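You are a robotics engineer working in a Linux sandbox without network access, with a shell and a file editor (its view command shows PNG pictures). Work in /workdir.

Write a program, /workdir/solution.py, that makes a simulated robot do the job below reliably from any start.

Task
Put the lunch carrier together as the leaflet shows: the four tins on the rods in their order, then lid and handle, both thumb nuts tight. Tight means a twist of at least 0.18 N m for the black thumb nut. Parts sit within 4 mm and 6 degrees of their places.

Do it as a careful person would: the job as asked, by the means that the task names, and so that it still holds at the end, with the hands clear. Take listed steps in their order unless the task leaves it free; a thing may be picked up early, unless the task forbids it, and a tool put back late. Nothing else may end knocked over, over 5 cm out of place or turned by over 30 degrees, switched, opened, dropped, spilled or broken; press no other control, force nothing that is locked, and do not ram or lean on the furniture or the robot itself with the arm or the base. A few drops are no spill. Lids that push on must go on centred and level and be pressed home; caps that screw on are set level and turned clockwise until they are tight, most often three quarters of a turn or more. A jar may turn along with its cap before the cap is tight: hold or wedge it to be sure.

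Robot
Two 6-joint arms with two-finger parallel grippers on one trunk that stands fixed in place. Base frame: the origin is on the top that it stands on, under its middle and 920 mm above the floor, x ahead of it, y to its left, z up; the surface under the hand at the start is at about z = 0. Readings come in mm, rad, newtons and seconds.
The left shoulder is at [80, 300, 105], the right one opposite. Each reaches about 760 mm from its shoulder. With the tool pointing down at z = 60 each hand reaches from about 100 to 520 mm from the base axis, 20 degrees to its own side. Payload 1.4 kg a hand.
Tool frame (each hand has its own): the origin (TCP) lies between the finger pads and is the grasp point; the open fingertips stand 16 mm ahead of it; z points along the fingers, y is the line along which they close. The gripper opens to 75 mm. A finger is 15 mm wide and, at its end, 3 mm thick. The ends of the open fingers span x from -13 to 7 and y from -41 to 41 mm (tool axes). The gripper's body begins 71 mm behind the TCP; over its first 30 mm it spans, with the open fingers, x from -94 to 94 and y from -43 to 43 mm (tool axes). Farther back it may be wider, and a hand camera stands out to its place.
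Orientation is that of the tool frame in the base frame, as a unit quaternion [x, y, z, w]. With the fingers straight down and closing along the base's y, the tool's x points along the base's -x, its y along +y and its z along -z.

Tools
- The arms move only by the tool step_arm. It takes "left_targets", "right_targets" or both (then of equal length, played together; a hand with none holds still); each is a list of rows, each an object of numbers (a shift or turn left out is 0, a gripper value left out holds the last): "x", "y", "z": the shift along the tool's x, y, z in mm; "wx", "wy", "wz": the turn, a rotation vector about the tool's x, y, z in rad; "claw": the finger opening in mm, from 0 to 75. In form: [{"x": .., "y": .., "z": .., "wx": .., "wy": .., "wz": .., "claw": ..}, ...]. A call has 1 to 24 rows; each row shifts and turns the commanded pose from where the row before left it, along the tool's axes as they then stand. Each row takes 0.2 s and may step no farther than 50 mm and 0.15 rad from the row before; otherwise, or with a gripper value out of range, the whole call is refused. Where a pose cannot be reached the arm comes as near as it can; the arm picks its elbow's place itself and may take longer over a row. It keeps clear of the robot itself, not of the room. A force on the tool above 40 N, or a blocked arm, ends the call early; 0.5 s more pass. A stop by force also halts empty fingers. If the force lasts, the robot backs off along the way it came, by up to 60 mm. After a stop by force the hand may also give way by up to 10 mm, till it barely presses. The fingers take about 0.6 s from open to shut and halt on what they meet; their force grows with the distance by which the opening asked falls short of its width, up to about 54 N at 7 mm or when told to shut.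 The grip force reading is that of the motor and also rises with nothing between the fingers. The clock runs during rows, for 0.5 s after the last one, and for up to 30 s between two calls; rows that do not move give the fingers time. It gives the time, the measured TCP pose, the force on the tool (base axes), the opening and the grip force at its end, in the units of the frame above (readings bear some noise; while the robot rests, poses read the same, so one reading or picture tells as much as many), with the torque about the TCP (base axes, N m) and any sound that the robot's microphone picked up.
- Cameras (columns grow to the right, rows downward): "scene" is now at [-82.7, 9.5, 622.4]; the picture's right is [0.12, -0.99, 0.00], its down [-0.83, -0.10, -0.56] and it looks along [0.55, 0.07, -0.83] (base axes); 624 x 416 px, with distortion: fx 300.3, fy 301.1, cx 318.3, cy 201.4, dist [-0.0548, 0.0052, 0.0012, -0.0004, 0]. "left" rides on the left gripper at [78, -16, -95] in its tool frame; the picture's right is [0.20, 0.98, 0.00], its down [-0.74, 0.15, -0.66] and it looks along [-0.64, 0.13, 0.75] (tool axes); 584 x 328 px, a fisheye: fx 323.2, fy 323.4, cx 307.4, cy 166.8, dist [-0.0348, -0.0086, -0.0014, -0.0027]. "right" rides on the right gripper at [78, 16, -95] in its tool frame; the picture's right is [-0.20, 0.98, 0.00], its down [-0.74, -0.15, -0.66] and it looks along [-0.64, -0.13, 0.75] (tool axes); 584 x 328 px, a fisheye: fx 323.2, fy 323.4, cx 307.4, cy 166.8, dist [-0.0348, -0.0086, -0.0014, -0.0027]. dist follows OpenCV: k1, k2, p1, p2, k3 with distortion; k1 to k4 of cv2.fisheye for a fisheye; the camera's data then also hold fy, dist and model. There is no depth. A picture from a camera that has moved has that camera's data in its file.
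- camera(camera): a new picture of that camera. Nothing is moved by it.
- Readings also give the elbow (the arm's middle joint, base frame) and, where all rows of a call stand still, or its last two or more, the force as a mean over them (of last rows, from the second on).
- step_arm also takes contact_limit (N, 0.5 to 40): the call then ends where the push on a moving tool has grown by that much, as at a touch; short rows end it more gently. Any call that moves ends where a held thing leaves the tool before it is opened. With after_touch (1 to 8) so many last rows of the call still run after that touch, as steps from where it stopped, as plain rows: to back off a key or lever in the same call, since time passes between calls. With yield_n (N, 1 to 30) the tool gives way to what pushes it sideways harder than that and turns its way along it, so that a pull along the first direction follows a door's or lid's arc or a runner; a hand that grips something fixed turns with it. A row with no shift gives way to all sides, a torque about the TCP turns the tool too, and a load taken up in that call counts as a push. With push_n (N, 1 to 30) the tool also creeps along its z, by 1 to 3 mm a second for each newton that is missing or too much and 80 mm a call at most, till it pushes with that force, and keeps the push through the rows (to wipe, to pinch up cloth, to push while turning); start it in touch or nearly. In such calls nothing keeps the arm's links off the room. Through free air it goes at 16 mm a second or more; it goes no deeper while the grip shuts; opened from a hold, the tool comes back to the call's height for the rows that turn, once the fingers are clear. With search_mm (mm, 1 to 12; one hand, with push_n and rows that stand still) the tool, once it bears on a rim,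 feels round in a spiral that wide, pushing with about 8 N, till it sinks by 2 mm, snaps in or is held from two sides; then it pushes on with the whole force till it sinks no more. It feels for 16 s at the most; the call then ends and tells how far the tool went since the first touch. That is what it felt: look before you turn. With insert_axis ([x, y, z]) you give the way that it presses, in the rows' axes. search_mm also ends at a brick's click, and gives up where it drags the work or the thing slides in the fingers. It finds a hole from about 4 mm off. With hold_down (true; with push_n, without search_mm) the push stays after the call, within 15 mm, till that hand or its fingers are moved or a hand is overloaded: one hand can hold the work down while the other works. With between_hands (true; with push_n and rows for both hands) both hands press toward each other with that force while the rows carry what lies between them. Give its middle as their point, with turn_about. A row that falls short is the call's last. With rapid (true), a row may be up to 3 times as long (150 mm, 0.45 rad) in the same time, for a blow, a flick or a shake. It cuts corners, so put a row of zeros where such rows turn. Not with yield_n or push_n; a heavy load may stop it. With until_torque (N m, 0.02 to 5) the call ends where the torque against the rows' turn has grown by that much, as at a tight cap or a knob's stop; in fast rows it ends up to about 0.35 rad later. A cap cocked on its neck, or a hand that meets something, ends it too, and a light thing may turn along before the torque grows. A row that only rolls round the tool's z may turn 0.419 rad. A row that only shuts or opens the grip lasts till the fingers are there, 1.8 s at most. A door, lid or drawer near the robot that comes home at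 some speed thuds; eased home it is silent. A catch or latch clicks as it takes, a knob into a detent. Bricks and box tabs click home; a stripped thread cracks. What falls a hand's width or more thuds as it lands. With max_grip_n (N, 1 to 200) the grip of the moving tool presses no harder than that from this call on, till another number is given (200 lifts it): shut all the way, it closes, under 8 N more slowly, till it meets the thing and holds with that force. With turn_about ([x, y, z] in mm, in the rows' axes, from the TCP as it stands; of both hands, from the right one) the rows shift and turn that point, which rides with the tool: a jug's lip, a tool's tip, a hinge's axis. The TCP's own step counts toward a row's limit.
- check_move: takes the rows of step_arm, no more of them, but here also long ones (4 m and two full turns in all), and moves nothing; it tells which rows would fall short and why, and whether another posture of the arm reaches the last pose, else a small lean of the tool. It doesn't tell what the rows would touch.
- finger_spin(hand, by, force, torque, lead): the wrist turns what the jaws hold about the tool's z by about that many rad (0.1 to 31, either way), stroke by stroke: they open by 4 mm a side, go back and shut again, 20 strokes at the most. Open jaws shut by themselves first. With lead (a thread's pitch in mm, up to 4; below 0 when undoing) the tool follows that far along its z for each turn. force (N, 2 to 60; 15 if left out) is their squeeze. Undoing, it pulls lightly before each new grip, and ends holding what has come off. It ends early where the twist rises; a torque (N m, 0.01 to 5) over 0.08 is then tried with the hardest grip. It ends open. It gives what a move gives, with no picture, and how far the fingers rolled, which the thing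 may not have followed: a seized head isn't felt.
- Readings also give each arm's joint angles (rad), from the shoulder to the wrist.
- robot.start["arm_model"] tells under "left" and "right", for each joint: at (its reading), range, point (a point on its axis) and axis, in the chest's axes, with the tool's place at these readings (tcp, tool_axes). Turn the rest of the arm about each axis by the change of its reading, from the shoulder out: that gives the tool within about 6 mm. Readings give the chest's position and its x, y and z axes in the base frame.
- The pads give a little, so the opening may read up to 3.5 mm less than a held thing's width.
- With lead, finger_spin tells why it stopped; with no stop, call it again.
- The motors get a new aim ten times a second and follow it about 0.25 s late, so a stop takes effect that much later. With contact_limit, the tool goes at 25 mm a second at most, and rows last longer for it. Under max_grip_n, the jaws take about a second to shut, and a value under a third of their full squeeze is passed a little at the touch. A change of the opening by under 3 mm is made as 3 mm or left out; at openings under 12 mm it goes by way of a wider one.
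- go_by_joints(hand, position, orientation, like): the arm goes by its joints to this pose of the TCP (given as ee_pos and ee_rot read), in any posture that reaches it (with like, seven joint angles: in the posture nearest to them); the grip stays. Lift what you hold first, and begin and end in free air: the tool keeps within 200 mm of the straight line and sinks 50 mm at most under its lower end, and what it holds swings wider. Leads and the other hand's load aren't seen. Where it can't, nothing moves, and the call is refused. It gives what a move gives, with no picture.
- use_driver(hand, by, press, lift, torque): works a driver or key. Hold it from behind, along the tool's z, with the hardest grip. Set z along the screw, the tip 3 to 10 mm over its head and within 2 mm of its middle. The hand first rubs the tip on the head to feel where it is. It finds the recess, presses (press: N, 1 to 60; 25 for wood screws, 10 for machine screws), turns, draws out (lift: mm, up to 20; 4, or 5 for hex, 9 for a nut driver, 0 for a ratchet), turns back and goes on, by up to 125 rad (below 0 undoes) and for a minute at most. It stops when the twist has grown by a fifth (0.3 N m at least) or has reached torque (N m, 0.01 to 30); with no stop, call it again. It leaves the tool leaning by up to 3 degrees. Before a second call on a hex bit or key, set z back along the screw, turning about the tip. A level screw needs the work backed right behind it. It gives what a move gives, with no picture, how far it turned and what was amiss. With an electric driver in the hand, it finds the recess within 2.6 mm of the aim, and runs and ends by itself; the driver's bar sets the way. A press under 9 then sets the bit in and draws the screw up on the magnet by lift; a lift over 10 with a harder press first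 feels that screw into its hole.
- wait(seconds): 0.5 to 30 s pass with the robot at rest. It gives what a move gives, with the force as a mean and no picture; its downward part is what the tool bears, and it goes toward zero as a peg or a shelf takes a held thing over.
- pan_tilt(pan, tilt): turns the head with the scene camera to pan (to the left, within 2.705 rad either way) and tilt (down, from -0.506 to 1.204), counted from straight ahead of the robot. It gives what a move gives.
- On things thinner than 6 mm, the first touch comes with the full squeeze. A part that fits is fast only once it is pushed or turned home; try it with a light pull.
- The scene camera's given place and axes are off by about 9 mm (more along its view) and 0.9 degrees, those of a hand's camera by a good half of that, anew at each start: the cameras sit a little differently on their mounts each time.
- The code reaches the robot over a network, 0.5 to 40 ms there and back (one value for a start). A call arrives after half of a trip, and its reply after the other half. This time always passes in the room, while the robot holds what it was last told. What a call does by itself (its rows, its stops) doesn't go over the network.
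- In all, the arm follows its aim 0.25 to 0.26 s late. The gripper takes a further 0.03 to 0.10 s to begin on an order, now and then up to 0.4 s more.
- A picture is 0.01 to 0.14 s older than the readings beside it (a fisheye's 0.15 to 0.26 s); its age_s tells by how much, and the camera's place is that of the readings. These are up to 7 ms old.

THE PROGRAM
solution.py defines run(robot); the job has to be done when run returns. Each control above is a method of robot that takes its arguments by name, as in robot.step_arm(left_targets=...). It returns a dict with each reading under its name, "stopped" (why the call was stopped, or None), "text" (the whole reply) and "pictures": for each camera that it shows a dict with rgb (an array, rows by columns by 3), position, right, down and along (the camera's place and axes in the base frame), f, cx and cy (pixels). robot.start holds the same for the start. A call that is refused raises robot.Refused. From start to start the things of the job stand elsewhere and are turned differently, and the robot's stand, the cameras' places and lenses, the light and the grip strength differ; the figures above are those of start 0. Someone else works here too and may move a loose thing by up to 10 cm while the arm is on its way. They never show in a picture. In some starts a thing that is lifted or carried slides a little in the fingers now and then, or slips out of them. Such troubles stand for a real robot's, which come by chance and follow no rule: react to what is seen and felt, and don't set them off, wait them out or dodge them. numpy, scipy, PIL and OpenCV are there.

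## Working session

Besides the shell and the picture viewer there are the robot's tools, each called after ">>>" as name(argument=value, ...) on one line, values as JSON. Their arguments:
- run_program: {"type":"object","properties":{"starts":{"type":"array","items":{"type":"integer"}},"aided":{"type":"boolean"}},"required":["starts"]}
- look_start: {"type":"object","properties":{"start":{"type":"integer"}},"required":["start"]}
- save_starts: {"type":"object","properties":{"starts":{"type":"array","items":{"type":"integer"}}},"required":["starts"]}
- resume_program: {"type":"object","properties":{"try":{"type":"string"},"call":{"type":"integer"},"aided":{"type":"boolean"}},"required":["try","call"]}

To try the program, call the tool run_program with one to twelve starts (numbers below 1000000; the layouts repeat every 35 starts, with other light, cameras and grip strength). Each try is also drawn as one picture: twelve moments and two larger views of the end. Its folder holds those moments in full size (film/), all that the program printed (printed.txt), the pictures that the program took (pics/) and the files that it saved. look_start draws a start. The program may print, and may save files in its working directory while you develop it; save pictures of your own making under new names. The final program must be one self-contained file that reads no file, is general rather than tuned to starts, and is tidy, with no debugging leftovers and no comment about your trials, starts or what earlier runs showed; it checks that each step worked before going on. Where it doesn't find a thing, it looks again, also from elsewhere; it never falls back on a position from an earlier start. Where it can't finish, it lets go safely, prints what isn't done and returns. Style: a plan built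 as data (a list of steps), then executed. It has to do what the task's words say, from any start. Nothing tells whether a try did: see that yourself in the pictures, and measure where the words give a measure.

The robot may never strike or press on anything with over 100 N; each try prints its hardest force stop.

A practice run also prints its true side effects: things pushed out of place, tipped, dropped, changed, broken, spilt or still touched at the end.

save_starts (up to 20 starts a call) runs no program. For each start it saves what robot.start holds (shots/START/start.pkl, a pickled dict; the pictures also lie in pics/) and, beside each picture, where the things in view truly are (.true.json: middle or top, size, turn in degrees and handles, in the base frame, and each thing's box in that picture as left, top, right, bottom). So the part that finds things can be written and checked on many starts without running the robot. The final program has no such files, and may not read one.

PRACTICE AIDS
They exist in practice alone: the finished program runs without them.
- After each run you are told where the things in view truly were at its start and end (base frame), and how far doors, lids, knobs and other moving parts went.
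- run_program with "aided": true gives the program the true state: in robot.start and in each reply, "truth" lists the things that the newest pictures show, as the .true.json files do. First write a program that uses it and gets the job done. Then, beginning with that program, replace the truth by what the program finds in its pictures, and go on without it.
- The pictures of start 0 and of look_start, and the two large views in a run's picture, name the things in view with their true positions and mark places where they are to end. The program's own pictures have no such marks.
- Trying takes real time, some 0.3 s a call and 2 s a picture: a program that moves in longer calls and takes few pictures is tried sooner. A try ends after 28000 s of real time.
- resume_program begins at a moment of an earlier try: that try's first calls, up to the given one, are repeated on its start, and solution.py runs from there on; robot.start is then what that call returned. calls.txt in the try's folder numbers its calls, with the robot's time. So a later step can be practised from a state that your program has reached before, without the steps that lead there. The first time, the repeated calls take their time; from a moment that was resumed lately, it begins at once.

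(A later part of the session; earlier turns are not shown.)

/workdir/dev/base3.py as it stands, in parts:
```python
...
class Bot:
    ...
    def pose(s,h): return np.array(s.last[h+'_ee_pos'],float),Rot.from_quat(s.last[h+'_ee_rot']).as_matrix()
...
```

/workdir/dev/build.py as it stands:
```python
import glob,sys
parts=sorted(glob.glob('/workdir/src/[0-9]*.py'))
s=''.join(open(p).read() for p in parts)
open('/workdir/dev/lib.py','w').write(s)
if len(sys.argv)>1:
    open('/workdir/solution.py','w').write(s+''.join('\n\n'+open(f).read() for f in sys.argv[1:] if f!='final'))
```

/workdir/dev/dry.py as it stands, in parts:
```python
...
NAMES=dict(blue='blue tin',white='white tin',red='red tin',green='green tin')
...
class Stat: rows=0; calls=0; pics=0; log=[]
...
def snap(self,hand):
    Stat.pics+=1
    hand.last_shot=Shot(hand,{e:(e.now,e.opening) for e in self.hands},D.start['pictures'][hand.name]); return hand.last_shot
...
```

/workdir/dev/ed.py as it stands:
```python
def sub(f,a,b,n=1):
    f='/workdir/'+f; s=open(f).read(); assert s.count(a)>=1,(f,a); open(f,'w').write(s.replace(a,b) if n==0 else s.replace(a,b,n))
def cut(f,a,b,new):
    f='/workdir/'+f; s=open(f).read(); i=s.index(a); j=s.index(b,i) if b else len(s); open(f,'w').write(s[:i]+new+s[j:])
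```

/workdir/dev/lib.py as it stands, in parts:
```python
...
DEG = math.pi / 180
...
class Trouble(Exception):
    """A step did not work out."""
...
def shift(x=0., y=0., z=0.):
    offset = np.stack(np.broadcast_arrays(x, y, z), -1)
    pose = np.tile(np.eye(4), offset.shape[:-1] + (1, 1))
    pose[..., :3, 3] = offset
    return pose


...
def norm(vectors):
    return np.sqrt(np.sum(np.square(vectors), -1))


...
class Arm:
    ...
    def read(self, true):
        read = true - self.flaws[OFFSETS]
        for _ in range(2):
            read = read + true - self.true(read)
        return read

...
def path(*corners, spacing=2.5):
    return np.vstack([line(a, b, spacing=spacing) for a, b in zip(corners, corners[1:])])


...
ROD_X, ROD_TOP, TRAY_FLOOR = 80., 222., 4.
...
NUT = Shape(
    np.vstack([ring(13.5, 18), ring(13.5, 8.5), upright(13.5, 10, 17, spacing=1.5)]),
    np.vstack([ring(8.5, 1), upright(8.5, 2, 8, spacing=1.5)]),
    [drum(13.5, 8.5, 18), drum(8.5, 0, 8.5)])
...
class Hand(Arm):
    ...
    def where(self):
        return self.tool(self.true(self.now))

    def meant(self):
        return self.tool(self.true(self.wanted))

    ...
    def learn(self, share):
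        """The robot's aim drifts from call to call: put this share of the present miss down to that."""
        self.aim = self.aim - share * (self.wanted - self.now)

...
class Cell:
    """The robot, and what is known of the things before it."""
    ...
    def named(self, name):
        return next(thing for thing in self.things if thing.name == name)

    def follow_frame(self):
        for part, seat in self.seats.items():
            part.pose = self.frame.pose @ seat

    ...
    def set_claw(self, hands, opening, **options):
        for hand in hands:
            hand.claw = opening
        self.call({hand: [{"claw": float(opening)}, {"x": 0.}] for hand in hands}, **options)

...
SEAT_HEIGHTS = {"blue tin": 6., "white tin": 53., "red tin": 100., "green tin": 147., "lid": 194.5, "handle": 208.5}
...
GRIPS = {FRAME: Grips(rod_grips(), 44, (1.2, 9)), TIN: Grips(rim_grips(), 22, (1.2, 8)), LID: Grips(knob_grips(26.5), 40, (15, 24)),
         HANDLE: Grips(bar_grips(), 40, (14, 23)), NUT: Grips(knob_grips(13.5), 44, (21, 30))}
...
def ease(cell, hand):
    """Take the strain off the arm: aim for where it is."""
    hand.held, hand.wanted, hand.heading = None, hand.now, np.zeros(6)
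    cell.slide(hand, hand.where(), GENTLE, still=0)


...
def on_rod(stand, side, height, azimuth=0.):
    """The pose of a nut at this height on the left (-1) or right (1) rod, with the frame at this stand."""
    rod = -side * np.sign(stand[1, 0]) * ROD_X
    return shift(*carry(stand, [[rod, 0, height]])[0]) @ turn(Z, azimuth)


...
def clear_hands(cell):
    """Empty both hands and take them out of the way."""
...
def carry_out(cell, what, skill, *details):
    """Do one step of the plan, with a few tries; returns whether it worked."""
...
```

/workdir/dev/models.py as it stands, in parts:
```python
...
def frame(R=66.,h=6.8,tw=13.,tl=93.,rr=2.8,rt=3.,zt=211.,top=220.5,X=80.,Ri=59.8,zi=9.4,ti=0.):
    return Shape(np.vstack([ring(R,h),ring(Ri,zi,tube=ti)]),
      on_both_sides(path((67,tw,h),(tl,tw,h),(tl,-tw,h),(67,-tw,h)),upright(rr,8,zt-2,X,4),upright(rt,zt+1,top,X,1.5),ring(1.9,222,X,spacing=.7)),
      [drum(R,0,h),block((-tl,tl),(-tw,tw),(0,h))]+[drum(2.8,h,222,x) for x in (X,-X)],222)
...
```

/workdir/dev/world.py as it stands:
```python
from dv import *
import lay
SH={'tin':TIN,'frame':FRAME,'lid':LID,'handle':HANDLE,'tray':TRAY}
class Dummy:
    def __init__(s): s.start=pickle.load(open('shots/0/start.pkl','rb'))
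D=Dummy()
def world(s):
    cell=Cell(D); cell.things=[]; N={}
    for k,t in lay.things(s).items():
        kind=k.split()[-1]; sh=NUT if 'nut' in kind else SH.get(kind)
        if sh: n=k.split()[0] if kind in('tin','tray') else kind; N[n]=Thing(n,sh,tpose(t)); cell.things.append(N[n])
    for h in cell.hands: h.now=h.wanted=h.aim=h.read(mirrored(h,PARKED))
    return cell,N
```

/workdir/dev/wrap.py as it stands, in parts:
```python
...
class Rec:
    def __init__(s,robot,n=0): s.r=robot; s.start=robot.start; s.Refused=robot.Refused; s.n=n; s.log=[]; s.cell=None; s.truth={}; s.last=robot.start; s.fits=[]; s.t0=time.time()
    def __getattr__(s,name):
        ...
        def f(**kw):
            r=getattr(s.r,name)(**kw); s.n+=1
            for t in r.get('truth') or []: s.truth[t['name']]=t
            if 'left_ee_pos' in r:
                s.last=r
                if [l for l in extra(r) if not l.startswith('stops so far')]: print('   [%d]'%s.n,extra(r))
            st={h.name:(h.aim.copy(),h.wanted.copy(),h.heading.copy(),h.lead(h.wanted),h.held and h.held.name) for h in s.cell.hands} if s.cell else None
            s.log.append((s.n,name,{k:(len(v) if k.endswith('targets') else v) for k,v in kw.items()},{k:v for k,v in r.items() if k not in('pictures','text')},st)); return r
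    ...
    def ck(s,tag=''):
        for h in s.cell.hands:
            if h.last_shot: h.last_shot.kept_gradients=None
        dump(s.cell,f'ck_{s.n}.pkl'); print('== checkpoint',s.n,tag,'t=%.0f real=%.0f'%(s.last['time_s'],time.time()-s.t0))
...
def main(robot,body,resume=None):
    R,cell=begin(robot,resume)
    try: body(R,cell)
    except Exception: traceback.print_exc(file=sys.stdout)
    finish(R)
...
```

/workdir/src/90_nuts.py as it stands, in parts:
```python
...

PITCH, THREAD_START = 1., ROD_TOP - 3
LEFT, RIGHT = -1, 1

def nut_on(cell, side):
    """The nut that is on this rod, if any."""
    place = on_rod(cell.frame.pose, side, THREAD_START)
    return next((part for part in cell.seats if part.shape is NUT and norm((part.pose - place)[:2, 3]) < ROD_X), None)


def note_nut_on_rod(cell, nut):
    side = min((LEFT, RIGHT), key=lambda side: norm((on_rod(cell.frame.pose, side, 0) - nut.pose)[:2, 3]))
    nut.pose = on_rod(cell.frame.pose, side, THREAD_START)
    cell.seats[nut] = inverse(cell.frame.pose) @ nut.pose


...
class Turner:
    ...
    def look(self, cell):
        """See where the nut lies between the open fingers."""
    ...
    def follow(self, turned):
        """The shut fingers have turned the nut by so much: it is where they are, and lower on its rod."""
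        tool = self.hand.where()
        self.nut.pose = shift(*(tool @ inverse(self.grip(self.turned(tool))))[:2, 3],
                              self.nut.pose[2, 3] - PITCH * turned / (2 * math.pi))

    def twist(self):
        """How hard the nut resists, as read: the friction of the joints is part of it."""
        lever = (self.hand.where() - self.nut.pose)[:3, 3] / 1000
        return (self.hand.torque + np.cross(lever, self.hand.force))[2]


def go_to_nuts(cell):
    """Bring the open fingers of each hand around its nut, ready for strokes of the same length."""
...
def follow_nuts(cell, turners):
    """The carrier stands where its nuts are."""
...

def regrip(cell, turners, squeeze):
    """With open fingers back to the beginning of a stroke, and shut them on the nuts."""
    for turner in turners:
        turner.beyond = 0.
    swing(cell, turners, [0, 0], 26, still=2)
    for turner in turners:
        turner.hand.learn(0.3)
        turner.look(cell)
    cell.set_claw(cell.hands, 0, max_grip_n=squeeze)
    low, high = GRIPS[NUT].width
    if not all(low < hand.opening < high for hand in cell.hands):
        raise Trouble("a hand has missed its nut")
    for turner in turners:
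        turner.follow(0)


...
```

```bash
cd /workdir && PYTHONPATH=dev python3 - <<'E'
from ed import *
cut('src/90_nuts.py','def regrip(',None,'''def regrip(cell, turners):
    """With open fingers back to the beginning of a stroke, and shut them on the nuts."""
    for turner in turners:
        turner.beyond = 0.
    swing(cell, turners, [0, 0], 26, still=2)
    for turner in turners:
        turner.hand.learn(0.3)
        turner.look(cell)
    cell.set_claw(cell.hands, 0, max_grip_n=NUT_GRIP)
    for turner in turners:
        turner.follow(0)


def stroke(cell, turners):
    """Turn both nuts, each till it is tight or its hand's room is used up; returns how far each hand went."""
    regrip(cell, turners)
    near_seat = min(turner.nut.pose[2, 3] for turner in turners) < NUT_SEAT + 0.8 * PITCH
    width, going = turners[0].width, list(turners)
    starts = [turner.turned(turner.hand.where()) for turner in turners]
    for end in np.linspace(0, width, 1 + math.ceil(width / (10 * DEG if near_seat else 55 * DEG)))[1:]:
        stopped = swing(cell, going, [end] * 2, 10 if near_seat else 20, HOMEWARD_PULL, still=2)
        if stopped:
            raise Trouble("turning the nuts: " + stopped)
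        for turner in [turner for turner in going if turner.twist() > TIGHT_READING]:
            going.remove(turner)
            ease(cell, turner.hand)
        if not going:
            break
    turns = [turner.turned(turner.hand.where()) - start for turner, start in zip(turners, starts)]
    for turner, turned in zip(turners, turns):
        turner.follow(turned)
    follow_nuts(cell, turners)
    cell.set_claw(cell.hands, GRIPS[NUT].opening)
    return None if going else max(turns)


def tighten_nuts(cell):
    """Run both nuts down side by side, till a fresh grip finds both of them tight."""
    turners = go_to_nuts(cell)
    while min(turner.nut.pose[2, 3] for turner in turners) > NUT_SEAT - 3 * PITCH:
        further = stroke(cell, turners)
        if further is not None and further < 15 * DEG:
            return
        if max(norm((turner.nut.pose - turner.home)[:2, 3]) for turner in turners) > 10:
            clear_hands(cell)
            turners = go_to_nuts(cell)
    raise Trouble("the nuts don't get tight")
''')
sub('src/90_nuts.py','PITCH, THREAD_START = 1., ROD_TOP - 3\n','''PITCH, THREAD_START, NUT_SEAT = 1., ROD_TOP - 3, SEAT_HEIGHTS["handle"] + 6
NUT_GRIP, HOMEWARD_PULL = 30, 4.
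TIGHT_READING = 0.45    # N m; about 0.1 of it is the friction of the joints
''')
E
python3 dev/build.py; cat > dev/nutexp.py <<'E'
from wrap import *
import re
def start_no(): 
    m=re.findall(r'start(\d+)',os.getcwd()); return int(m[-1]) if m else 0
def hook(R):
    sw,rg,st=lib.swing,lib.regrip,lib.stroke
    def truth(): return ' '.join('(%.0f %.0f %.0f y%.0f t%.0f)'%(*t['centre'],t['yaw'],t['tilt']) for t in sorted(R.nuts.values(),key=lambda t:-t['centre'][1]))
    def swing(cell,T,ends,pace,pull=0.,**o):
        r=sw(cell,T,ends,pace,pull,**o)
        if pace!=26: print('    [%d]'%R.n,' | '.join('%s a%.1f/%.0f Tz%.2f o%.1f F%s m%s'%(t.hand.name[0],t.turned(t.hand.where())/DEG,e/DEG,t.twist(),t.hand.opening,t.hand.force.round().astype(int),(t.hand.where()-t.hand.meant())[:3,3].round(1)) for t,e in zip(T,ends)),r or '')
        return r
    def regrip(cell,T):
        rg(cell,T)
        print('  G [%d]'%R.n,' | '.join('%s a%.1f z%.2f b%.1f off%s o%.1f Tz%.2f'%(t.hand.name[0],t.turned(t.hand.where())/DEG,t.nut.pose[2,3],t.beyond,(t.nut.pose-t.home)[:2,3].round(1),t.hand.opening,t.twist()) for t in T),'TRUE',truth())
    def stroke(cell,T):
        cell.T=T
        if min(t.nut.pose[2,3] for t in T)<NUT_SEAT+1.2: R.ck('stroke')
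        r=st(cell,T); return r
    gt=lib.go_to_nuts
    def go(cell):
        T=gt(cell); print('turners',[(t.hand.name,round(t.tilt/DEG),round(t.first/DEG),round(t.width/DEG)) for t in T]); return T
    lib.swing,lib.regrip,lib.stroke,lib.go_to_nuts=swing,regrip,stroke,go
E
python3 - <<'E'
s=open('/workdir/dev/wrap.py').read()
s=s.replace("s.truth={};","s.truth={}; s.nuts={};")
s=s.replace("for t in r.get('truth') or []: s.truth[t['name']]=t","""for t in r.get('truth') or []:
                s.truth[t['name']]=t
                if 'nut' in t['name'] and t['centre'][2]>200:
                    k=[k for k,o in s.nuts.items() if norm(np.subtract(o['centre'],t['centre']))<60]; s.nuts[k[0] if k else len(s.nuts)]=t""")
open('/workdir/dev/wrap.py','w').write(s)
E
cat > solution.py <<'E'
import sys; sys.path.insert(0,'/workdir/dev')
from nutexp import *
def body(R,cell):
    s=start_no(); hook(R)
    lib.NUT_GRIP,lib.TIGHT_READING,lib.HOMEWARD_PULL=[(30,.45,4),(200,.6,4),(200,1.0,4),(40,.5,8)][s%4]
    print('variant',lib.NUT_GRIP,lib.TIGHT_READING,lib.HOMEWARD_PULL)
    for what,skill,*d in lib.PLAN:
        ok=carry_out(cell,what,skill,*d); R.ck(what)
        if not ok: return
def run(robot): main(robot,body)
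E
cat /tmp/dry_all.txt
```

```text
0 [367 165] R-5 fr:l fr:l R60 y98 bl:l wh:r aside wh:l re:l gr:l [m17 8s put_on_rods] li:r aside li:l ha:r aside ha:l nu:l w45 nu:r w45 l t65 3 r t85 97 W70 | 945s robot 130 pics 116s cpu
```

```bash
cd /workdir && PYTHONPATH=dev python3 - <<'E'
from ed import *
sub('src/90_nuts.py','''    cell.set_claw(cell.hands, 0, max_grip_n=NUT_GRIP)
''','''    cell.set_claw(cell.hands, 0, max_grip_n=NUT_GRIP)
    low, high = GRIPS[NUT].width
    if not all(low < hand.opening < high for hand in cell.hands):
        raise Trouble("a hand has missed its nut")
''')
E
python3 dev/build.py; cat > dev/dry2.py <<'E'
from dry import *
import nutexp
s=int(sys.argv[1]); cell,N=world(s)
for t in cell.things: t.name=NAMES.get(t.name,t.name)
cell.frame=N['frame']
for h in cell.hands: h.claw=h.opening=20; snap(cell,h)
for n,z in SEAT_HEIGHTS.items(): cell.seats[cell.named(n)]=shift(z=z)
cell.follow_frame()
for side,nut in zip((-1,1),[t for t in cell.things if t.shape is NUT]): nut.pose=on_rod(cell.frame.pose,side,219); note_nut_on_rod(cell,nut)
c0=Cell.call
def call(self,rows,**o):
    r=c0(self,rows,**o)
    for h in self.hands:
        if h.claw==0: h.opening=25
        n=nut_on(self,h.side); h.torque=np.array([0,0,0.1+(n.pose[2,3]<214.5+0.3*h.side)*0.5]); h.force=np.zeros(3)
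    return r
Cell.call=call
class R: n=0; nuts={}; ck=staticmethod(lambda t:None)
nutexp.hook(R); lib.tighten_nuts(cell); lib.clear_hands(cell); print(Stat.log,Stat.calls,Stat.pics)
E
OMP_NUM_THREADS=1 python3 dev/dry2.py 2 | cut -c1-200 | (head -8; tail -12)
```

```text
turners [('left', 85, 3, 85), ('right', 85, 95, 85)]
  G [0] l a-0.0 z219.00 b0.0 off[-0.  0.] o25.0 Tz0.10 | r a-0.0 z219.00 b0.0 off[-0. -0.] o25.0 Tz0.10 TRUE 
    [0] l a42.5/42 Tz0.10 o25.0 F[0 0 0] m[0. 0. 0.] | r a42.5/42 Tz0.10 o25.0 F[0 0 0] m[0. 0. 0.] 
    [0] l a85.0/85 Tz0.10 o25.0 F[0 0 0] m[0. 0. 0.] | r a85.0/85 Tz0.10 o25.0 F[0 0 0] m[0. 0. 0.] 
  G [0] l a-0.0 z218.76 b0.0 off[-0.  0.] o25.0 Tz0.10 | r a-0.0 z218.76 b0.0 off[-0. -0.] o25.0 Tz0.10 TRUE 
    [0] l a42.5/42 Tz0.10 o25.0 F[0 0 0] m[0. 0. 0.] | r a42.5/42 Tz0.10 o25.0 F[0 0 0] m[0. 0. 0.] 
    [0] l a85.0/85 Tz0.10 o25.0 F[0 0 0] m[0. 0. 0.] | r a85.0/85 Tz0.10 o25.0 F[0 0 0] m[0. 0. 0.] 
  G [0] l a-0.0 z218.53 b0.0 off[-0.  0.] o25.0 Tz0.10 | r a-0.0 z218.53 b0.0 off[-0. -0.] o25.0 Tz0.10 TRUE 
    [0] l a9.4/9 Tz0.10 o25.0 F[0 0 0] m[0. 0. 0.] | r a9.4/9 Tz0.60 o25.0 F[0 0 0] m[0. 0. 0.] 
    [0] l a18.9/19 Tz0.10 o25.0 F[0 0 0] m[0. 0. 0.] 
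    [0] l a28.3/28 Tz0.10 o25.0 F[0 0 0] m[0. 0. 0.] 
    [0] l a37.8/38 Tz0.10 o25.0 F[0 0 0] m[0. 0. 0.] 
    [0] l a47.2/47 Tz0.10 o25.0 F[0 0 0] m[0. 0. 0.] 
    [0] l a56.7/57 Tz0.10 o25.0 F[0 0 0] m[0. 0. 0.] 
    [0] l a66.1/66 Tz0.10 o25.0 F[0 0 0] m[0. 0. 0.] 
    [0] l a75.6/76 Tz0.10 o25.0 F[0 0 0] m[0. 0. 0.] 
    [0] l a85.0/85 Tz0.10 o25.0 F[0 0 0] m[0. 0. 0.] 
  G [0] l a-0.0 z214.04 b0.0 off[-0.  0.] o25.0 Tz0.60 | r a-0.0 z214.67 b0.0 off[-0. -0.] o25.0 Tz0.60 TRUE 
    [0] l a9.4/9 Tz0.60 o25.0 F[0 0 0] m[0. 0. 0.] | r a9.4/9 Tz0.60 o25.0 F[0 0 0] m[0. 0. 0.] 
['[m11 15s park]'] 171 50
```

```bash
cd /workdir && renice -n 19 -p $(pgrep -f dev/dry.py)
```

```text
bash: renice: command not found
```

>>> run_program(starts=[0,17,19,20,6,13,26,31], aided=true)

```text
start 0: the program ran to its end; ended at 3868 s after 1870 calls; force stops 0; side effects: lc nut0 is still touched; lc nut1 is still touched; picture: runs/024_start0/film.png
truly, at the start (base frame, mm): lunch carrier frame middle [407.0, 195.0, 111.0], turned 31.0 degrees; blue bean tin middle [428.0, 570.0, 30.0], turned -90.0 degrees; white rice tin middle [268.0, -178.0, 30.0], turned -95.0 degrees; red stew tin middle [212.0, 576.0, 30.0], turned -94.0 degrees; green salad tin middle [316.0, 443.0, 30.0], turned -92.0 degrees; lunch carrier lid middle [448.0, -184.0, 20.0], turned -89.0 degrees; carrying handle middle [438.0, -18.0, 36.0], turned -2.0 degrees; black thumb nut middle [298.0, -1.0, 13.0], turned 88.0 degrees; black thumb nut middle [247.0, -57.0, 13.0], turned 88.0 degrees; carrier parts tray middle [370.0, -121.0, 7.0], turned -92.0 degrees; food tin tray middle [318.0, 508.0, 7.0], turned -92.0 degrees; leaflet middle [735.0, -133.0, 133.0], turned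 -80.0 degrees
truly, at the end (base frame, mm): lunch carrier frame middle [350.0, 125.0, 113.0], turned 74.0 degrees; blue bean tin middle [347.0, 128.0, 34.0], turned -106.0 degrees; white rice tin middle [349.0, 127.0, 81.0], turned -106.0 degrees; red stew tin middle [350.0, 125.0, 127.0], turned 74.0 degrees; green salad tin middle [352.0, 124.0, 174.0], turned -106.0 degrees; lunch carrier lid middle [353.0, 124.0, 211.0], turned 74.0 degrees; carrying handle middle [354.0, 124.0, 241.0], turned 74.0 degrees; black thumb nut middle [375.0, 200.0, 225.0], turned -93.0 degrees; black thumb nut middle [330.0, 47.0, 223.0], turned -155.0 degrees; carrier parts tray middle [368.0, -138.0, 7.0], turned -91.0 degrees; food tin tray middle [318.0, 508.0, 7.0], turned -92.0 degrees
truly, parts that move: brown carton left top flap turns from 90 (shut) to 0 (open) degrees: 0 at the start, 0 to 0 on the way, 0 at the end; brown carton left wall turns from 90 (shut) to 0 (open) degrees: 2 at the start, 2 to 2 on the way, 2 at the end
ckpoint 1866 stroke t=3861 real=6996
   fit#258 [1868] first nut (356.8 202.9 213.1 yaw 0.00 tilt 0.00) moved [-0.  0.  0.] [ 1.8  1.8 -0.4] sup 0.44 0.14 0.39  
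   fit#259 [1869] second nut (336.6 41.7 213.1 yaw -0.00 tilt 0.00) moved [-0.  0. -0.] [ 1.5 -4.3  0.3] sup 0.09 0.19 0.11 NO 
Could not tighten both nuts: a hand has missed its nut
== checkpoint 1870 tighten both nuts t=3868 real=7020

start 17: the program ran to its end; ended at 3566 s after 1684 calls; force stops 0; side effects: none; picture: runs/024_start17/film.png
truly, at the start (base frame, mm): lunch carrier frame middle [413.0, 123.0, 111.0], turned -9.0 degrees; blue bean tin middle [474.0, 491.0, 30.0], turned -95.0 degrees; white rice tin middle [260.0, -220.0, 30.0], turned -91.0 degrees; red stew tin middle [259.0, 515.0, 30.0], turned -98.0 degrees; green salad tin middle [352.0, 374.0, 30.0], turned -96.0 degrees; lunch carrier lid middle [440.0, -216.0, 20.0], turned -86.0 degrees; carrying handle middle [421.0, -51.0, 36.0], turned 1.0 degrees; black thumb nut middle [280.0, -41.0, 13.0], turned 91.0 degrees; black thumb nut middle [232.0, -101.0, 13.0], turned 91.0 degrees; carrier parts tray middle [358.0, -158.0, 7.0], turned -89.0 degrees; food tin tray middle [359.0, 439.0, 7.0], turned -96.0 degrees; leaflet middle [692.0, -212.0, 133.0], turned -82.0 degrees
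truly, at the end (base frame, mm): lunch carrier frame middle [344.0, 192.0, 111.0], turned -128.0 degrees; blue bean tin middle [344.0, 193.0, 32.0], turned -127.0 degrees; white rice tin middle [343.0, 192.0, 79.0], turned -128.0 degrees; red stew tin middle [344.0, 192.0, 126.0], turned 53.0 degrees; green salad tin middle [343.0, 192.0, 172.0], turned -128.0 degrees; lunch carrier lid middle [344.0, 192.0, 209.0], turned 52.0 degrees; carrying handle middle [344.0, 190.0, 239.0], turned -128.0 degrees; black thumb nut middle [393.0, 255.0, 222.0], turned -133.0 degrees; black thumb nut middle [295.0, 128.0, 222.0], turned -64.0 degrees; food tin tray middle [361.0, 443.0, 7.0], turned -96.0 degrees
-0.18 TRUE (389 255 222 y-128 t0) (302 121 222 y-59 t0)
    [1670] l a7.2/9 Tz0.76 o25.6 F[ 0 -5 -2] m[2.8 2.3 2. ] | r a6.7/9 Tz0.36 o25.2 F[ 3  6 -2] m[-4.9  3.7  1.5] 
    [1672] r a14.5/18 Tz0.72 o25.6 F[ 2  1 -1] m[-5.4  5.7  1.2] 
Done: tighten both nuts
== checkpoint 1674 tighten both nuts t=3536 real=5261
Done: take the hands clear
== checkpoint 1684 take the hands clear t=3566 real=5283

start 19: the program ran to its end; ended at 3490 s after 1629 calls; force stops 0; side effects: none; picture: runs/024_start19/film.png
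truly, at the start (base frame, mm): lunch carrier frame middle [288.0, 254.0, 111.0], turned -180.0 degrees; blue bean tin middle [426.0, 614.0, 30.0], turned -103.0 degrees; white rice tin middle [264.0, -139.0, 30.0], turned -93.0 degrees; red stew tin middle [216.0, 666.0, 30.0], turned -106.0 degrees; green salad tin middle [290.0, 514.0, 30.0], turned -104.0 degrees; lunch carrier lid middle [444.0, -139.0, 20.0], turned -87.0 degrees; carrying handle middle [429.0, 26.0, 36.0], turned 0.0 degrees; black thumb nut middle [290.0, 39.0, 13.0], turned 90.0 degrees; black thumb nut middle [239.0, -18.0, 13.0], turned 90.0 degrees; carrier parts tray middle [364.0, -79.0, 7.0], turned -90.0 degrees; food tin tray middle [305.0, 577.0, 7.0], turned -104.0 degrees; leaflet middle [693.0, -1.0, 133.0], turned -87.0 degrees; red tape gun middle [244.0, -701.0, 29.0], turned 10.0 degrees
truly, at the end (base frame, mm): lunch carrier frame middle [349.0, 214.0, 111.0], turned 91.0 degrees; blue bean tin middle [349.0, 214.0, 32.0], turned 91.0 degrees; white rice tin middle [349.0, 214.0, 79.0], turned -89.0 degrees; red stew tin middle [348.0, 214.0, 126.0], turned 91.0 degrees; green salad tin middle [350.0, 214.0, 173.0], turned 91.0 degrees; lunch carrier lid middle [350.0, 214.0, 209.0], turned -89.0 degrees; carrying handle middle [350.0, 214.0, 239.0], turned 91.0 degrees; black thumb nut middle [347.0, 294.0, 222.0], turned -24.0 degrees; black thumb nut middle [351.0, 134.0, 222.0], turned -105.0 degrees; food tin tray middle [305.0, 577.0, 7.0], turned -104.0 degrees; red tape gun middle [244.0, -701.0, 29.0], turned 10.0 degrees
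truly, parts that move: brown carton left wall turns from 90 (shut) to 0 (open) degrees: 2 at the start, 2 to 2 on the way, 2 at the end; brown carton left top flap turns from 90 (shut) to 0 (open) degrees: 0 at the start, 0 to 0 on the way, 0 at the end; brown carton left bottom flap turns from 90 (shut) to 0 (open) degrees: 0 at the start, 0 to 0 on the way, 0 at the end; brown carton front top flap turns from 90 (shut) to 0 (open) degrees: 0 at the start, 0 to 0 on the way, 0 at the end
0.9 z213.38 b2.0 off[-11.1   4. ] o25.5 Tz0.06 TRUE (343 297 222 y-20 t0) (312 222 303 y147 t1) (356 138 222 y-101 t0)
    [1617] l a7.2/9 Tz0.55 o25.5 F[ 7 -2 -4] m[5.8 4.2 1. ] | r a5.3/9 Tz0.54 o25.5 F[ 2 -1  0] m[-12.4   0.4   1. ] 
Done: tighten both nuts
== checkpoint 1620 tighten both nuts t=3467 real=5494
Done: take the hands clear
== checkpoint 1629 take the hands clear t=3490 real=5510

start 20: the program ran to its end; ended at 3552 s after 1704 calls; force stops 0; side effects: none; picture: runs/024_start20/film.png
truly, at the start (base frame, mm): lunch carrier frame middle [285.0, 223.0, 111.0], turned 166.0 degrees; blue bean tin middle [409.0, 602.0, 30.0], turned -93.0 degrees; white rice tin middle [210.0, -127.0, 30.0], turned -90.0 degrees; red stew tin middle [194.0, 620.0, 30.0], turned -97.0 degrees; green salad tin middle [290.0, 481.0, 30.0], turned -95.0 degrees; lunch carrier lid middle [390.0, -119.0, 20.0], turned -85.0 degrees; carrying handle middle [368.0, 45.0, 36.0], turned 2.0 degrees; black thumb nut middle [228.0, 52.0, 13.0], turned 92.0 degrees; black thumb nut middle [180.0, -8.0, 13.0], turned 92.0 degrees; carrier parts tray middle [308.0, -63.0, 7.0], turned -88.0 degrees; food tin tray middle [296.0, 546.0, 7.0], turned -95.0 degrees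; leaflet middle [685.0, -81.0, 133.0], turned -96.0 degrees; red tape gun middle [244.0, -701.0, 29.0], turned 10.0 degrees
truly, at the end (base frame, mm): lunch carrier frame middle [389.0, 283.0, 111.0], turned -126.0 degrees; blue bean tin middle [389.0, 284.0, 32.0], turned -126.0 degrees; white rice tin middle [390.0, 283.0, 79.0], turned -125.0 degrees; red stew tin middle [389.0, 282.0, 126.0], turned 54.0 degrees; green salad tin middle [390.0, 282.0, 173.0], turned -126.0 degrees; lunch carrier lid middle [390.0, 283.0, 210.0], turned -126.0 degrees; carrying handle middle [389.0, 282.0, 240.0], turned 54.0 degrees; black thumb nut middle [436.0, 348.0, 224.0], turned -29.0 degrees; black thumb nut middle [342.0, 218.0, 224.0], turned 125.0 degrees; food tin tray middle [296.0, 546.0, 7.0], turned -95.0 degrees; red tape gun middle [244.0, -701.0, 29.0], turned 10.0 degrees
truly, parts that move: brown carton left wall turns from 90 (shut) to 0 (open) degrees: 2 at the start, 2 to 2 on the way, 2 at the end; brown carton left top flap turns from 90 (shut) to 0 (open) degrees: 0 at the start, 0 to 0 on the way, 0 at the end; brown carton left bottom flap turns from 90 (shut) to 0 (open) degrees: 0 at the start, 0 to 0 on the way, 0 at the end; brown carton front top flap turns from 90 (shut) to 0 (open) degrees: 0 at the start, 0 to 0 on the way, 0 at the end
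unk or arm so far: 42 N', 'stops so far: 1']
   [1702] ['hardest press of base, trunk or arm so far: 42 N', 'stops so far: 1']
   [1703] ['hardest press of base, trunk or arm so far: 42 N', 'stops so far: 1']
   [1704] ['hardest press of base, trunk or arm so far: 42 N', 'stops so far: 1']
Could not tighten both nuts: no room to turn the nuts
== checkpoint 1704 tighten both nuts t=3552 real=4731

start 6: the program ran to its end; ended at 3403 s after 1545 calls; force stops 0; side effects: none; picture: runs/024_start6/film.png
truly, at the start (base frame, mm): lunch carrier frame middle [420.0, 72.0, 111.0], turned 163.0 degrees; blue bean tin middle [529.0, 471.0, 30.0], turned -101.0 degrees; white rice tin middle [247.0, -279.0, 30.0], turned -92.0 degrees; red stew tin middle [318.0, 516.0, 30.0], turned -104.0 degrees; green salad tin middle [396.0, 367.0, 30.0], turned -102.0 degrees; lunch carrier lid middle [427.0, -275.0, 20.0], turned -86.0 degrees; carrying handle middle [409.0, -111.0, 36.0], turned 1.0 degrees; black thumb nut middle [269.0, -100.0, 13.0], turned 91.0 degrees; black thumb nut middle [220.0, -159.0, 13.0], turned 91.0 degrees; carrier parts tray middle [346.0, -217.0, 7.0], turned -89.0 degrees; food tin tray middle [410.0, 430.0, 7.0], turned -102.0 degrees; leaflet middle [721.0, -118.0, 133.0], turned -102.0 degrees
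truly, at the end (base frame, mm): lunch carrier frame middle [341.0, 133.0, 111.0], turned 16.0 degrees; blue bean tin middle [340.0, 134.0, 32.0], turned -164.0 degrees; white rice tin middle [340.0, 132.0, 79.0], turned -163.0 degrees; red stew tin middle [341.0, 132.0, 126.0], turned 16.0 degrees; green salad tin middle [341.0, 132.0, 172.0], turned 6.0 degrees; lunch carrier lid middle [341.0, 133.0, 209.0], turned -164.0 degrees; carrying handle middle [339.0, 133.0, 239.0], turned -164.0 degrees; black thumb nut middle [264.0, 110.0, 222.0], turned 157.0 degrees; food tin tray middle [410.0, 430.0, 7.0], turned -102.0 degrees; carrier parts tray middle [346.0, -217.0, 7.0], turned -89.0 degrees
 [-0.  -0.  -0.3] [-0.8 -1.2 -1.4] sup 0.79 0.56 0.61  
   fit#204 [1545] tray (333.8 -218.7 -1.6 yaw 91.02 tilt 0.00) moved [0. 0. 0.] [-0.1  0.1 -0.1] sup 0.91 0.00 0.90  
   fit#205 [1545] tray (399.2 428.5 -0.3 yaw 77.78 tilt 0.00) moved [0. 0. 0.] [-0.1 -0.2  0.1] sup 0.85 0.00 0.84  
Could not tighten both nuts: no room to turn the nuts
== checkpoint 1545 tighten both nuts t=3402 real=5342

start 13: the program did not end by itself; ended at 1257 s after 565 calls; force stops 0; side effects: lc lid is still touched; picture: runs/024_start13/film.png
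truly, at the start (base frame, mm): lunch carrier frame middle [412.0, 109.0, 111.0], turned -6.0 degrees; blue bean tin middle [482.0, 510.0, 30.0], turned -72.0 degrees; white rice tin middle [264.0, -275.0, 30.0], turned -103.0 degrees; red stew tin middle [275.0, 448.0, 30.0], turned -76.0 degrees; green salad tin middle [416.0, 355.0, 30.0], turned -74.0 degrees; lunch carrier lid middle [442.0, -305.0, 20.0], turned -97.0 degrees; carrying handle middle [455.0, -140.0, 36.0], turned -10.0 degrees; black thumb nut middle [320.0, -103.0, 13.0], turned 80.0 degrees; black thumb nut middle [260.0, -152.0, 13.0], turned 80.0 degrees; carrier parts tray middle [373.0, -233.0, 7.0], turned -100.0 degrees; food tin tray middle [397.0, 417.0, 7.0], turned -73.0 degrees; leaflet middle [698.0, -251.0, 133.0], turned -88.0 degrees
truly, at the end (base frame, mm): lunch carrier frame middle [388.0, 99.0, 111.0], turned -75.0 degrees; blue bean tin middle [389.0, 99.0, 32.0], turned -76.0 degrees; white rice tin middle [389.0, 98.0, 79.0], turned 105.0 degrees; red stew tin middle [388.0, 98.0, 126.0], turned -75.0 degrees; green salad tin middle [388.0, 99.0, 173.0], turned -76.0 degrees; lunch carrier lid middle [387.0, 98.0, 251.0], turned 104.0 degrees; carrying handle middle [455.0, -140.0, 36.0], turned -10.0 degrees; black thumb nut middle [320.0, -103.0, 13.0], turned 80.0 degrees; black thumb nut middle [260.0, -152.0, 13.0], turned 80.0 degrees; food tin tray middle [397.0, 417.0, 7.0], turned -73.0 degrees; carrier parts tray middle [373.0, -233.0, 7.0], turned -100.0 degrees
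54 [473] red tin (383.8 101.9 101.7 yaw 105.15 tilt 0.18) moved [ 0.  -0.2 -0.1] [-0.1 -0.4  0.4] sup 0.58 0.62 0.60  
   fit#55 [475] red tin (384.2 101.9 101.7 yaw 105.05 tilt 0.39) moved [-0.1 -0.2 -0.1] [ 0.4  0.1 -0.2] sup 0.60 0.63 0.61  
Done: put the red tin on the rods
== checkpoint 475 put the red tin on the rods t=1057 real=1866
   fit#56 [477] green tin (411.0 359.5 4.8 yaw 106.41 tilt 0.35) moved [-0.1 -0.3 -0.3] [1.4 0.4 0.8] sup 0.59 0.75 0.64  
   fit#57 [480] green tin (410.7 359.4 5.3 yaw 106.45 tilt 0.29) moved [0.  0.1 0. ] [-0.5 -0.1 -0. ] sup 0.61 0.78 0.67  
   fit#58 [497] green tin (387.9 97.9 237.5 yaw 98.58 tilt 0.14) moved [-0.2 -0.  -6.8] [ 5.  -6.4 -0.1] sup 0.72 0.55 0.67  [ -5.4 -11.8  44.2  -4.4   5.7  44.2]
   fit#58 [497] frame (383.8 101.9 2.0 yaw 104.86 tilt 0.00) moved [ 0.   0.  -0.1] [ 0.6 -0.5  0.7] sup 0.60 0.65 0.64  
   fit#59 [506] green tin (383.4 102.3 199.8 yaw 105.11 tilt 0.06) moved [0.1 0.1 0.4] [-0.9  0.5 -0.3] sup 0.64 0.70 0.66  [0.1 1.  6.5 0.1 0.2 6.6]
   fit#59 [506] frame (384.0 102.4 1.9 yaw 104.82 tilt 0.00) moved [ 0.  0. -0.] [ 0.1  0.4 -0.1] sup 0.61 0.59 0.60  
   fit#60 [519] green tin (385.1 101.5 181.2 yaw 104.74 tilt 0.25) moved [ 0.  -0.1  0.1] [ 0.4 -0.8  0. ] sup 0.66 0.61 0.64  [ -1.4  -1.1 -11.2  -1.4   0.3 -10.8]
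   fit#60 [519] frame (384.2 102.8 0.9 yaw 105.23 tilt 0.00) moved [-0.  -0.   0.4] [ 0.3  0.4 -1.1] sup 0.65 0.70 0.68  
   fit#61 [527] green tin (383.8 103.8 149.4 yaw 104.64 tilt 0.51) moved [ 0.   0.5 -1.3] [-0.6  2.4  1.5] sup 0.58 0.51 0.56  
   fit#62 [529] green tin (383.6 103.9 149.6 yaw 104.73 tilt 0.67) moved [-0.   0.1  0.1] [-0.1  0.  -0.1] sup 0.57 0.51 0.55  
Done: put the green tin on the rods
== checkpoint 529 put the green tin on the rods t=1168 real=2028
   fit#63 [532] lid (438.1 -301.7 4.1 yaw 83.29 tilt 0.20) moved [-0.  -0.2 -0.1] [-0.2  0.7  0.2] sup 0.77 0.71 0.74  
   fit#64 [535] lid (438.1 -301.8 4.1 yaw 83.23 tilt 0.32) moved [-0.1 -0.1 -0.1] [-0.1 -0.1 -0.1] sup 0.76 0.71 0.74  
   fit#65 [548] lid (181.7 50.5 1.3 yaw -179.77 tilt 0.18) moved [0.2 0.  0.1] [2.  0.  1.3] sup 0.63 0.46 0.55  
   fit#66 [550] lid (181.6 50.6 1.5 yaw -179.79 tilt 0.36) moved [ 0.1  0.  -0. ] [-0.1  0.  -0.4] sup 0.68 0.49 0.59  
   fit#67 [555] lid (181.3 50.0 1.4 yaw -179.80 tilt 0.14) moved [-0.5 -0.1 -0. ] [-0.3 -0.7 -0.2] sup 0.71 0.60 0.66  
   fit#68 [558] lid (181.5 50.1 1.2 yaw -179.63 tilt 0.37) moved [-0.2 -0.   0.2] [ 0.2  0.3 -0.3] sup 0.70 0.59 0.65

start 26: the program ran to its end; ended at 3078 s after 1315 calls; force stops 0; side effects: none; picture: runs/024_start26/film.png
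truly, at the start (base frame, mm): lunch carrier frame middle [343.0, 71.0, 111.0], turned -76.0 degrees; blue bean tin middle [470.0, 493.0, 30.0], turned -83.0 degrees; white rice tin middle [291.0, -288.0, 30.0], turned -97.0 degrees; red stew tin middle [255.0, 471.0, 30.0], turned -86.0 degrees; green salad tin middle [376.0, 353.0, 30.0], turned -84.0 degrees; lunch carrier lid middle [470.0, -300.0, 20.0], turned -91.0 degrees; carrying handle middle [467.0, -135.0, 36.0], turned -4.0 degrees; black thumb nut middle [328.0, -112.0, 13.0], turned 86.0 degrees; black thumb nut middle [274.0, -166.0, 13.0], turned 86.0 degrees; carrier parts tray middle [395.0, -235.0, 7.0], turned -94.0 degrees; food tin tray middle [369.0, 417.0, 7.0], turned -84.0 degrees; leaflet middle [711.0, -253.0, 133.0], turned -89.0 degrees
truly, at the end (base frame, mm): lunch carrier frame middle [296.0, 110.0, 111.0], turned -166.0 degrees; blue bean tin middle [297.0, 110.0, 32.0], turned -167.0 degrees; white rice tin middle [296.0, 111.0, 79.0], turned -166.0 degrees; red stew tin middle [297.0, 111.0, 126.0], turned 14.0 degrees; green salad tin middle [296.0, 111.0, 173.0], turned -166.0 degrees; lunch carrier lid middle [297.0, 111.0, 209.0], turned -166.0 degrees; carrying handle middle [296.0, 111.0, 239.0], turned 14.0 degrees; black thumb nut middle [218.0, 91.0, 222.0], turned -73.0 degrees; food tin tray middle [369.0, 417.0, 7.0], turned -84.0 degrees; carrier parts tray middle [395.0, -235.0, 7.0], turned -94.0 degrees
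.  -1.6] [-0.2 -2.1 -1.9] sup 0.79 0.65 0.69  
   fit#159 [1315] tray (389.3 -229.8 -0.9 yaw 86.42 tilt 0.00) moved [-0. -0.  0.] [-0.2  0.4  0.1] sup 0.91 0.00 0.91  
   fit#160 [1315] tray (360.2 422.6 -0.6 yaw 96.39 tilt 0.00) moved [ 0.  -0.   0.1] [-0.1  0.8 -0.3] sup 0.91 0.00 0.90  
Could not tighten both nuts: no room to turn the nuts
== checkpoint 1315 tighten both nuts t=3078 real=5562

start 31: the program ran to its end; ended at 2606 s after 1213 calls; force stops 0; side effects: none; picture: runs/024_start31/film.png
truly, at the start (base frame, mm): lunch carrier frame middle [406.0, 149.0, 111.0], turned 89.0 degrees; blue bean tin middle [469.0, 514.0, 30.0], turned -97.0 degrees; white rice tin middle [257.0, -252.0, 30.0], turned -89.0 degrees; red stew tin middle [256.0, 546.0, 30.0], turned -101.0 degrees; green salad tin middle [343.0, 402.0, 30.0], turned -99.0 degrees; lunch carrier lid middle [437.0, -239.0, 20.0], turned -83.0 degrees; carrying handle middle [409.0, -75.0, 36.0], turned 4.0 degrees; black thumb nut middle [269.0, -73.0, 13.0], turned 94.0 degrees; black thumb nut middle [223.0, -134.0, 13.0], turned 94.0 degrees; carrier parts tray middle [352.0, -185.0, 7.0], turned -86.0 degrees; food tin tray middle [352.0, 466.0, 7.0], turned -99.0 degrees; leaflet middle [686.0, -85.0, 133.0], turned -92.0 degrees
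truly, at the end (base frame, mm): lunch carrier frame middle [367.0, 179.0, 111.0], turned 32.0 degrees; blue bean tin middle [367.0, 178.0, 32.0], turned -148.0 degrees; white rice tin middle [366.0, 178.0, 79.0], turned -148.0 degrees; red stew tin middle [366.0, 179.0, 126.0], turned 32.0 degrees; green salad tin middle [366.0, 179.0, 173.0], turned -148.0 degrees; lunch carrier lid middle [367.0, 179.0, 209.0], turned 32.0 degrees; carrying handle middle [367.0, 177.0, 239.0], turned -148.0 degrees; black thumb nut middle [435.0, 221.0, 222.0], turned -64.0 degrees; black thumb nut middle [299.0, 136.0, 222.0], turned -87.0 degrees; food tin tray middle [352.0, 466.0, 7.0], turned -99.0 degrees; red tape gun middle [294.0, -801.0, 29.0], turned 10.0 degrees
.3 z215.08 b0.5 off[-4.5  3.6] o25.8 Tz-0.05 TRUE (436 224 222 y-62 t0) (304 135 222 y-84 t0) (404 107 315 y120 t2)
    [1200] l a8.6/8 Tz0.52 o25.8 F[  0 -10   0] m[ 0.  -3.  -0.6] | r a5.4/8 Tz0.52 o25.8 F[ 0  1 -3] m[-7.7  4.9  1.2] 
Done: tighten both nuts
== checkpoint 1203 tighten both nuts t=2579 real=4947
Done: take the hands clear
== checkpoint 1213 take the hands clear t=2606 real=4966
```

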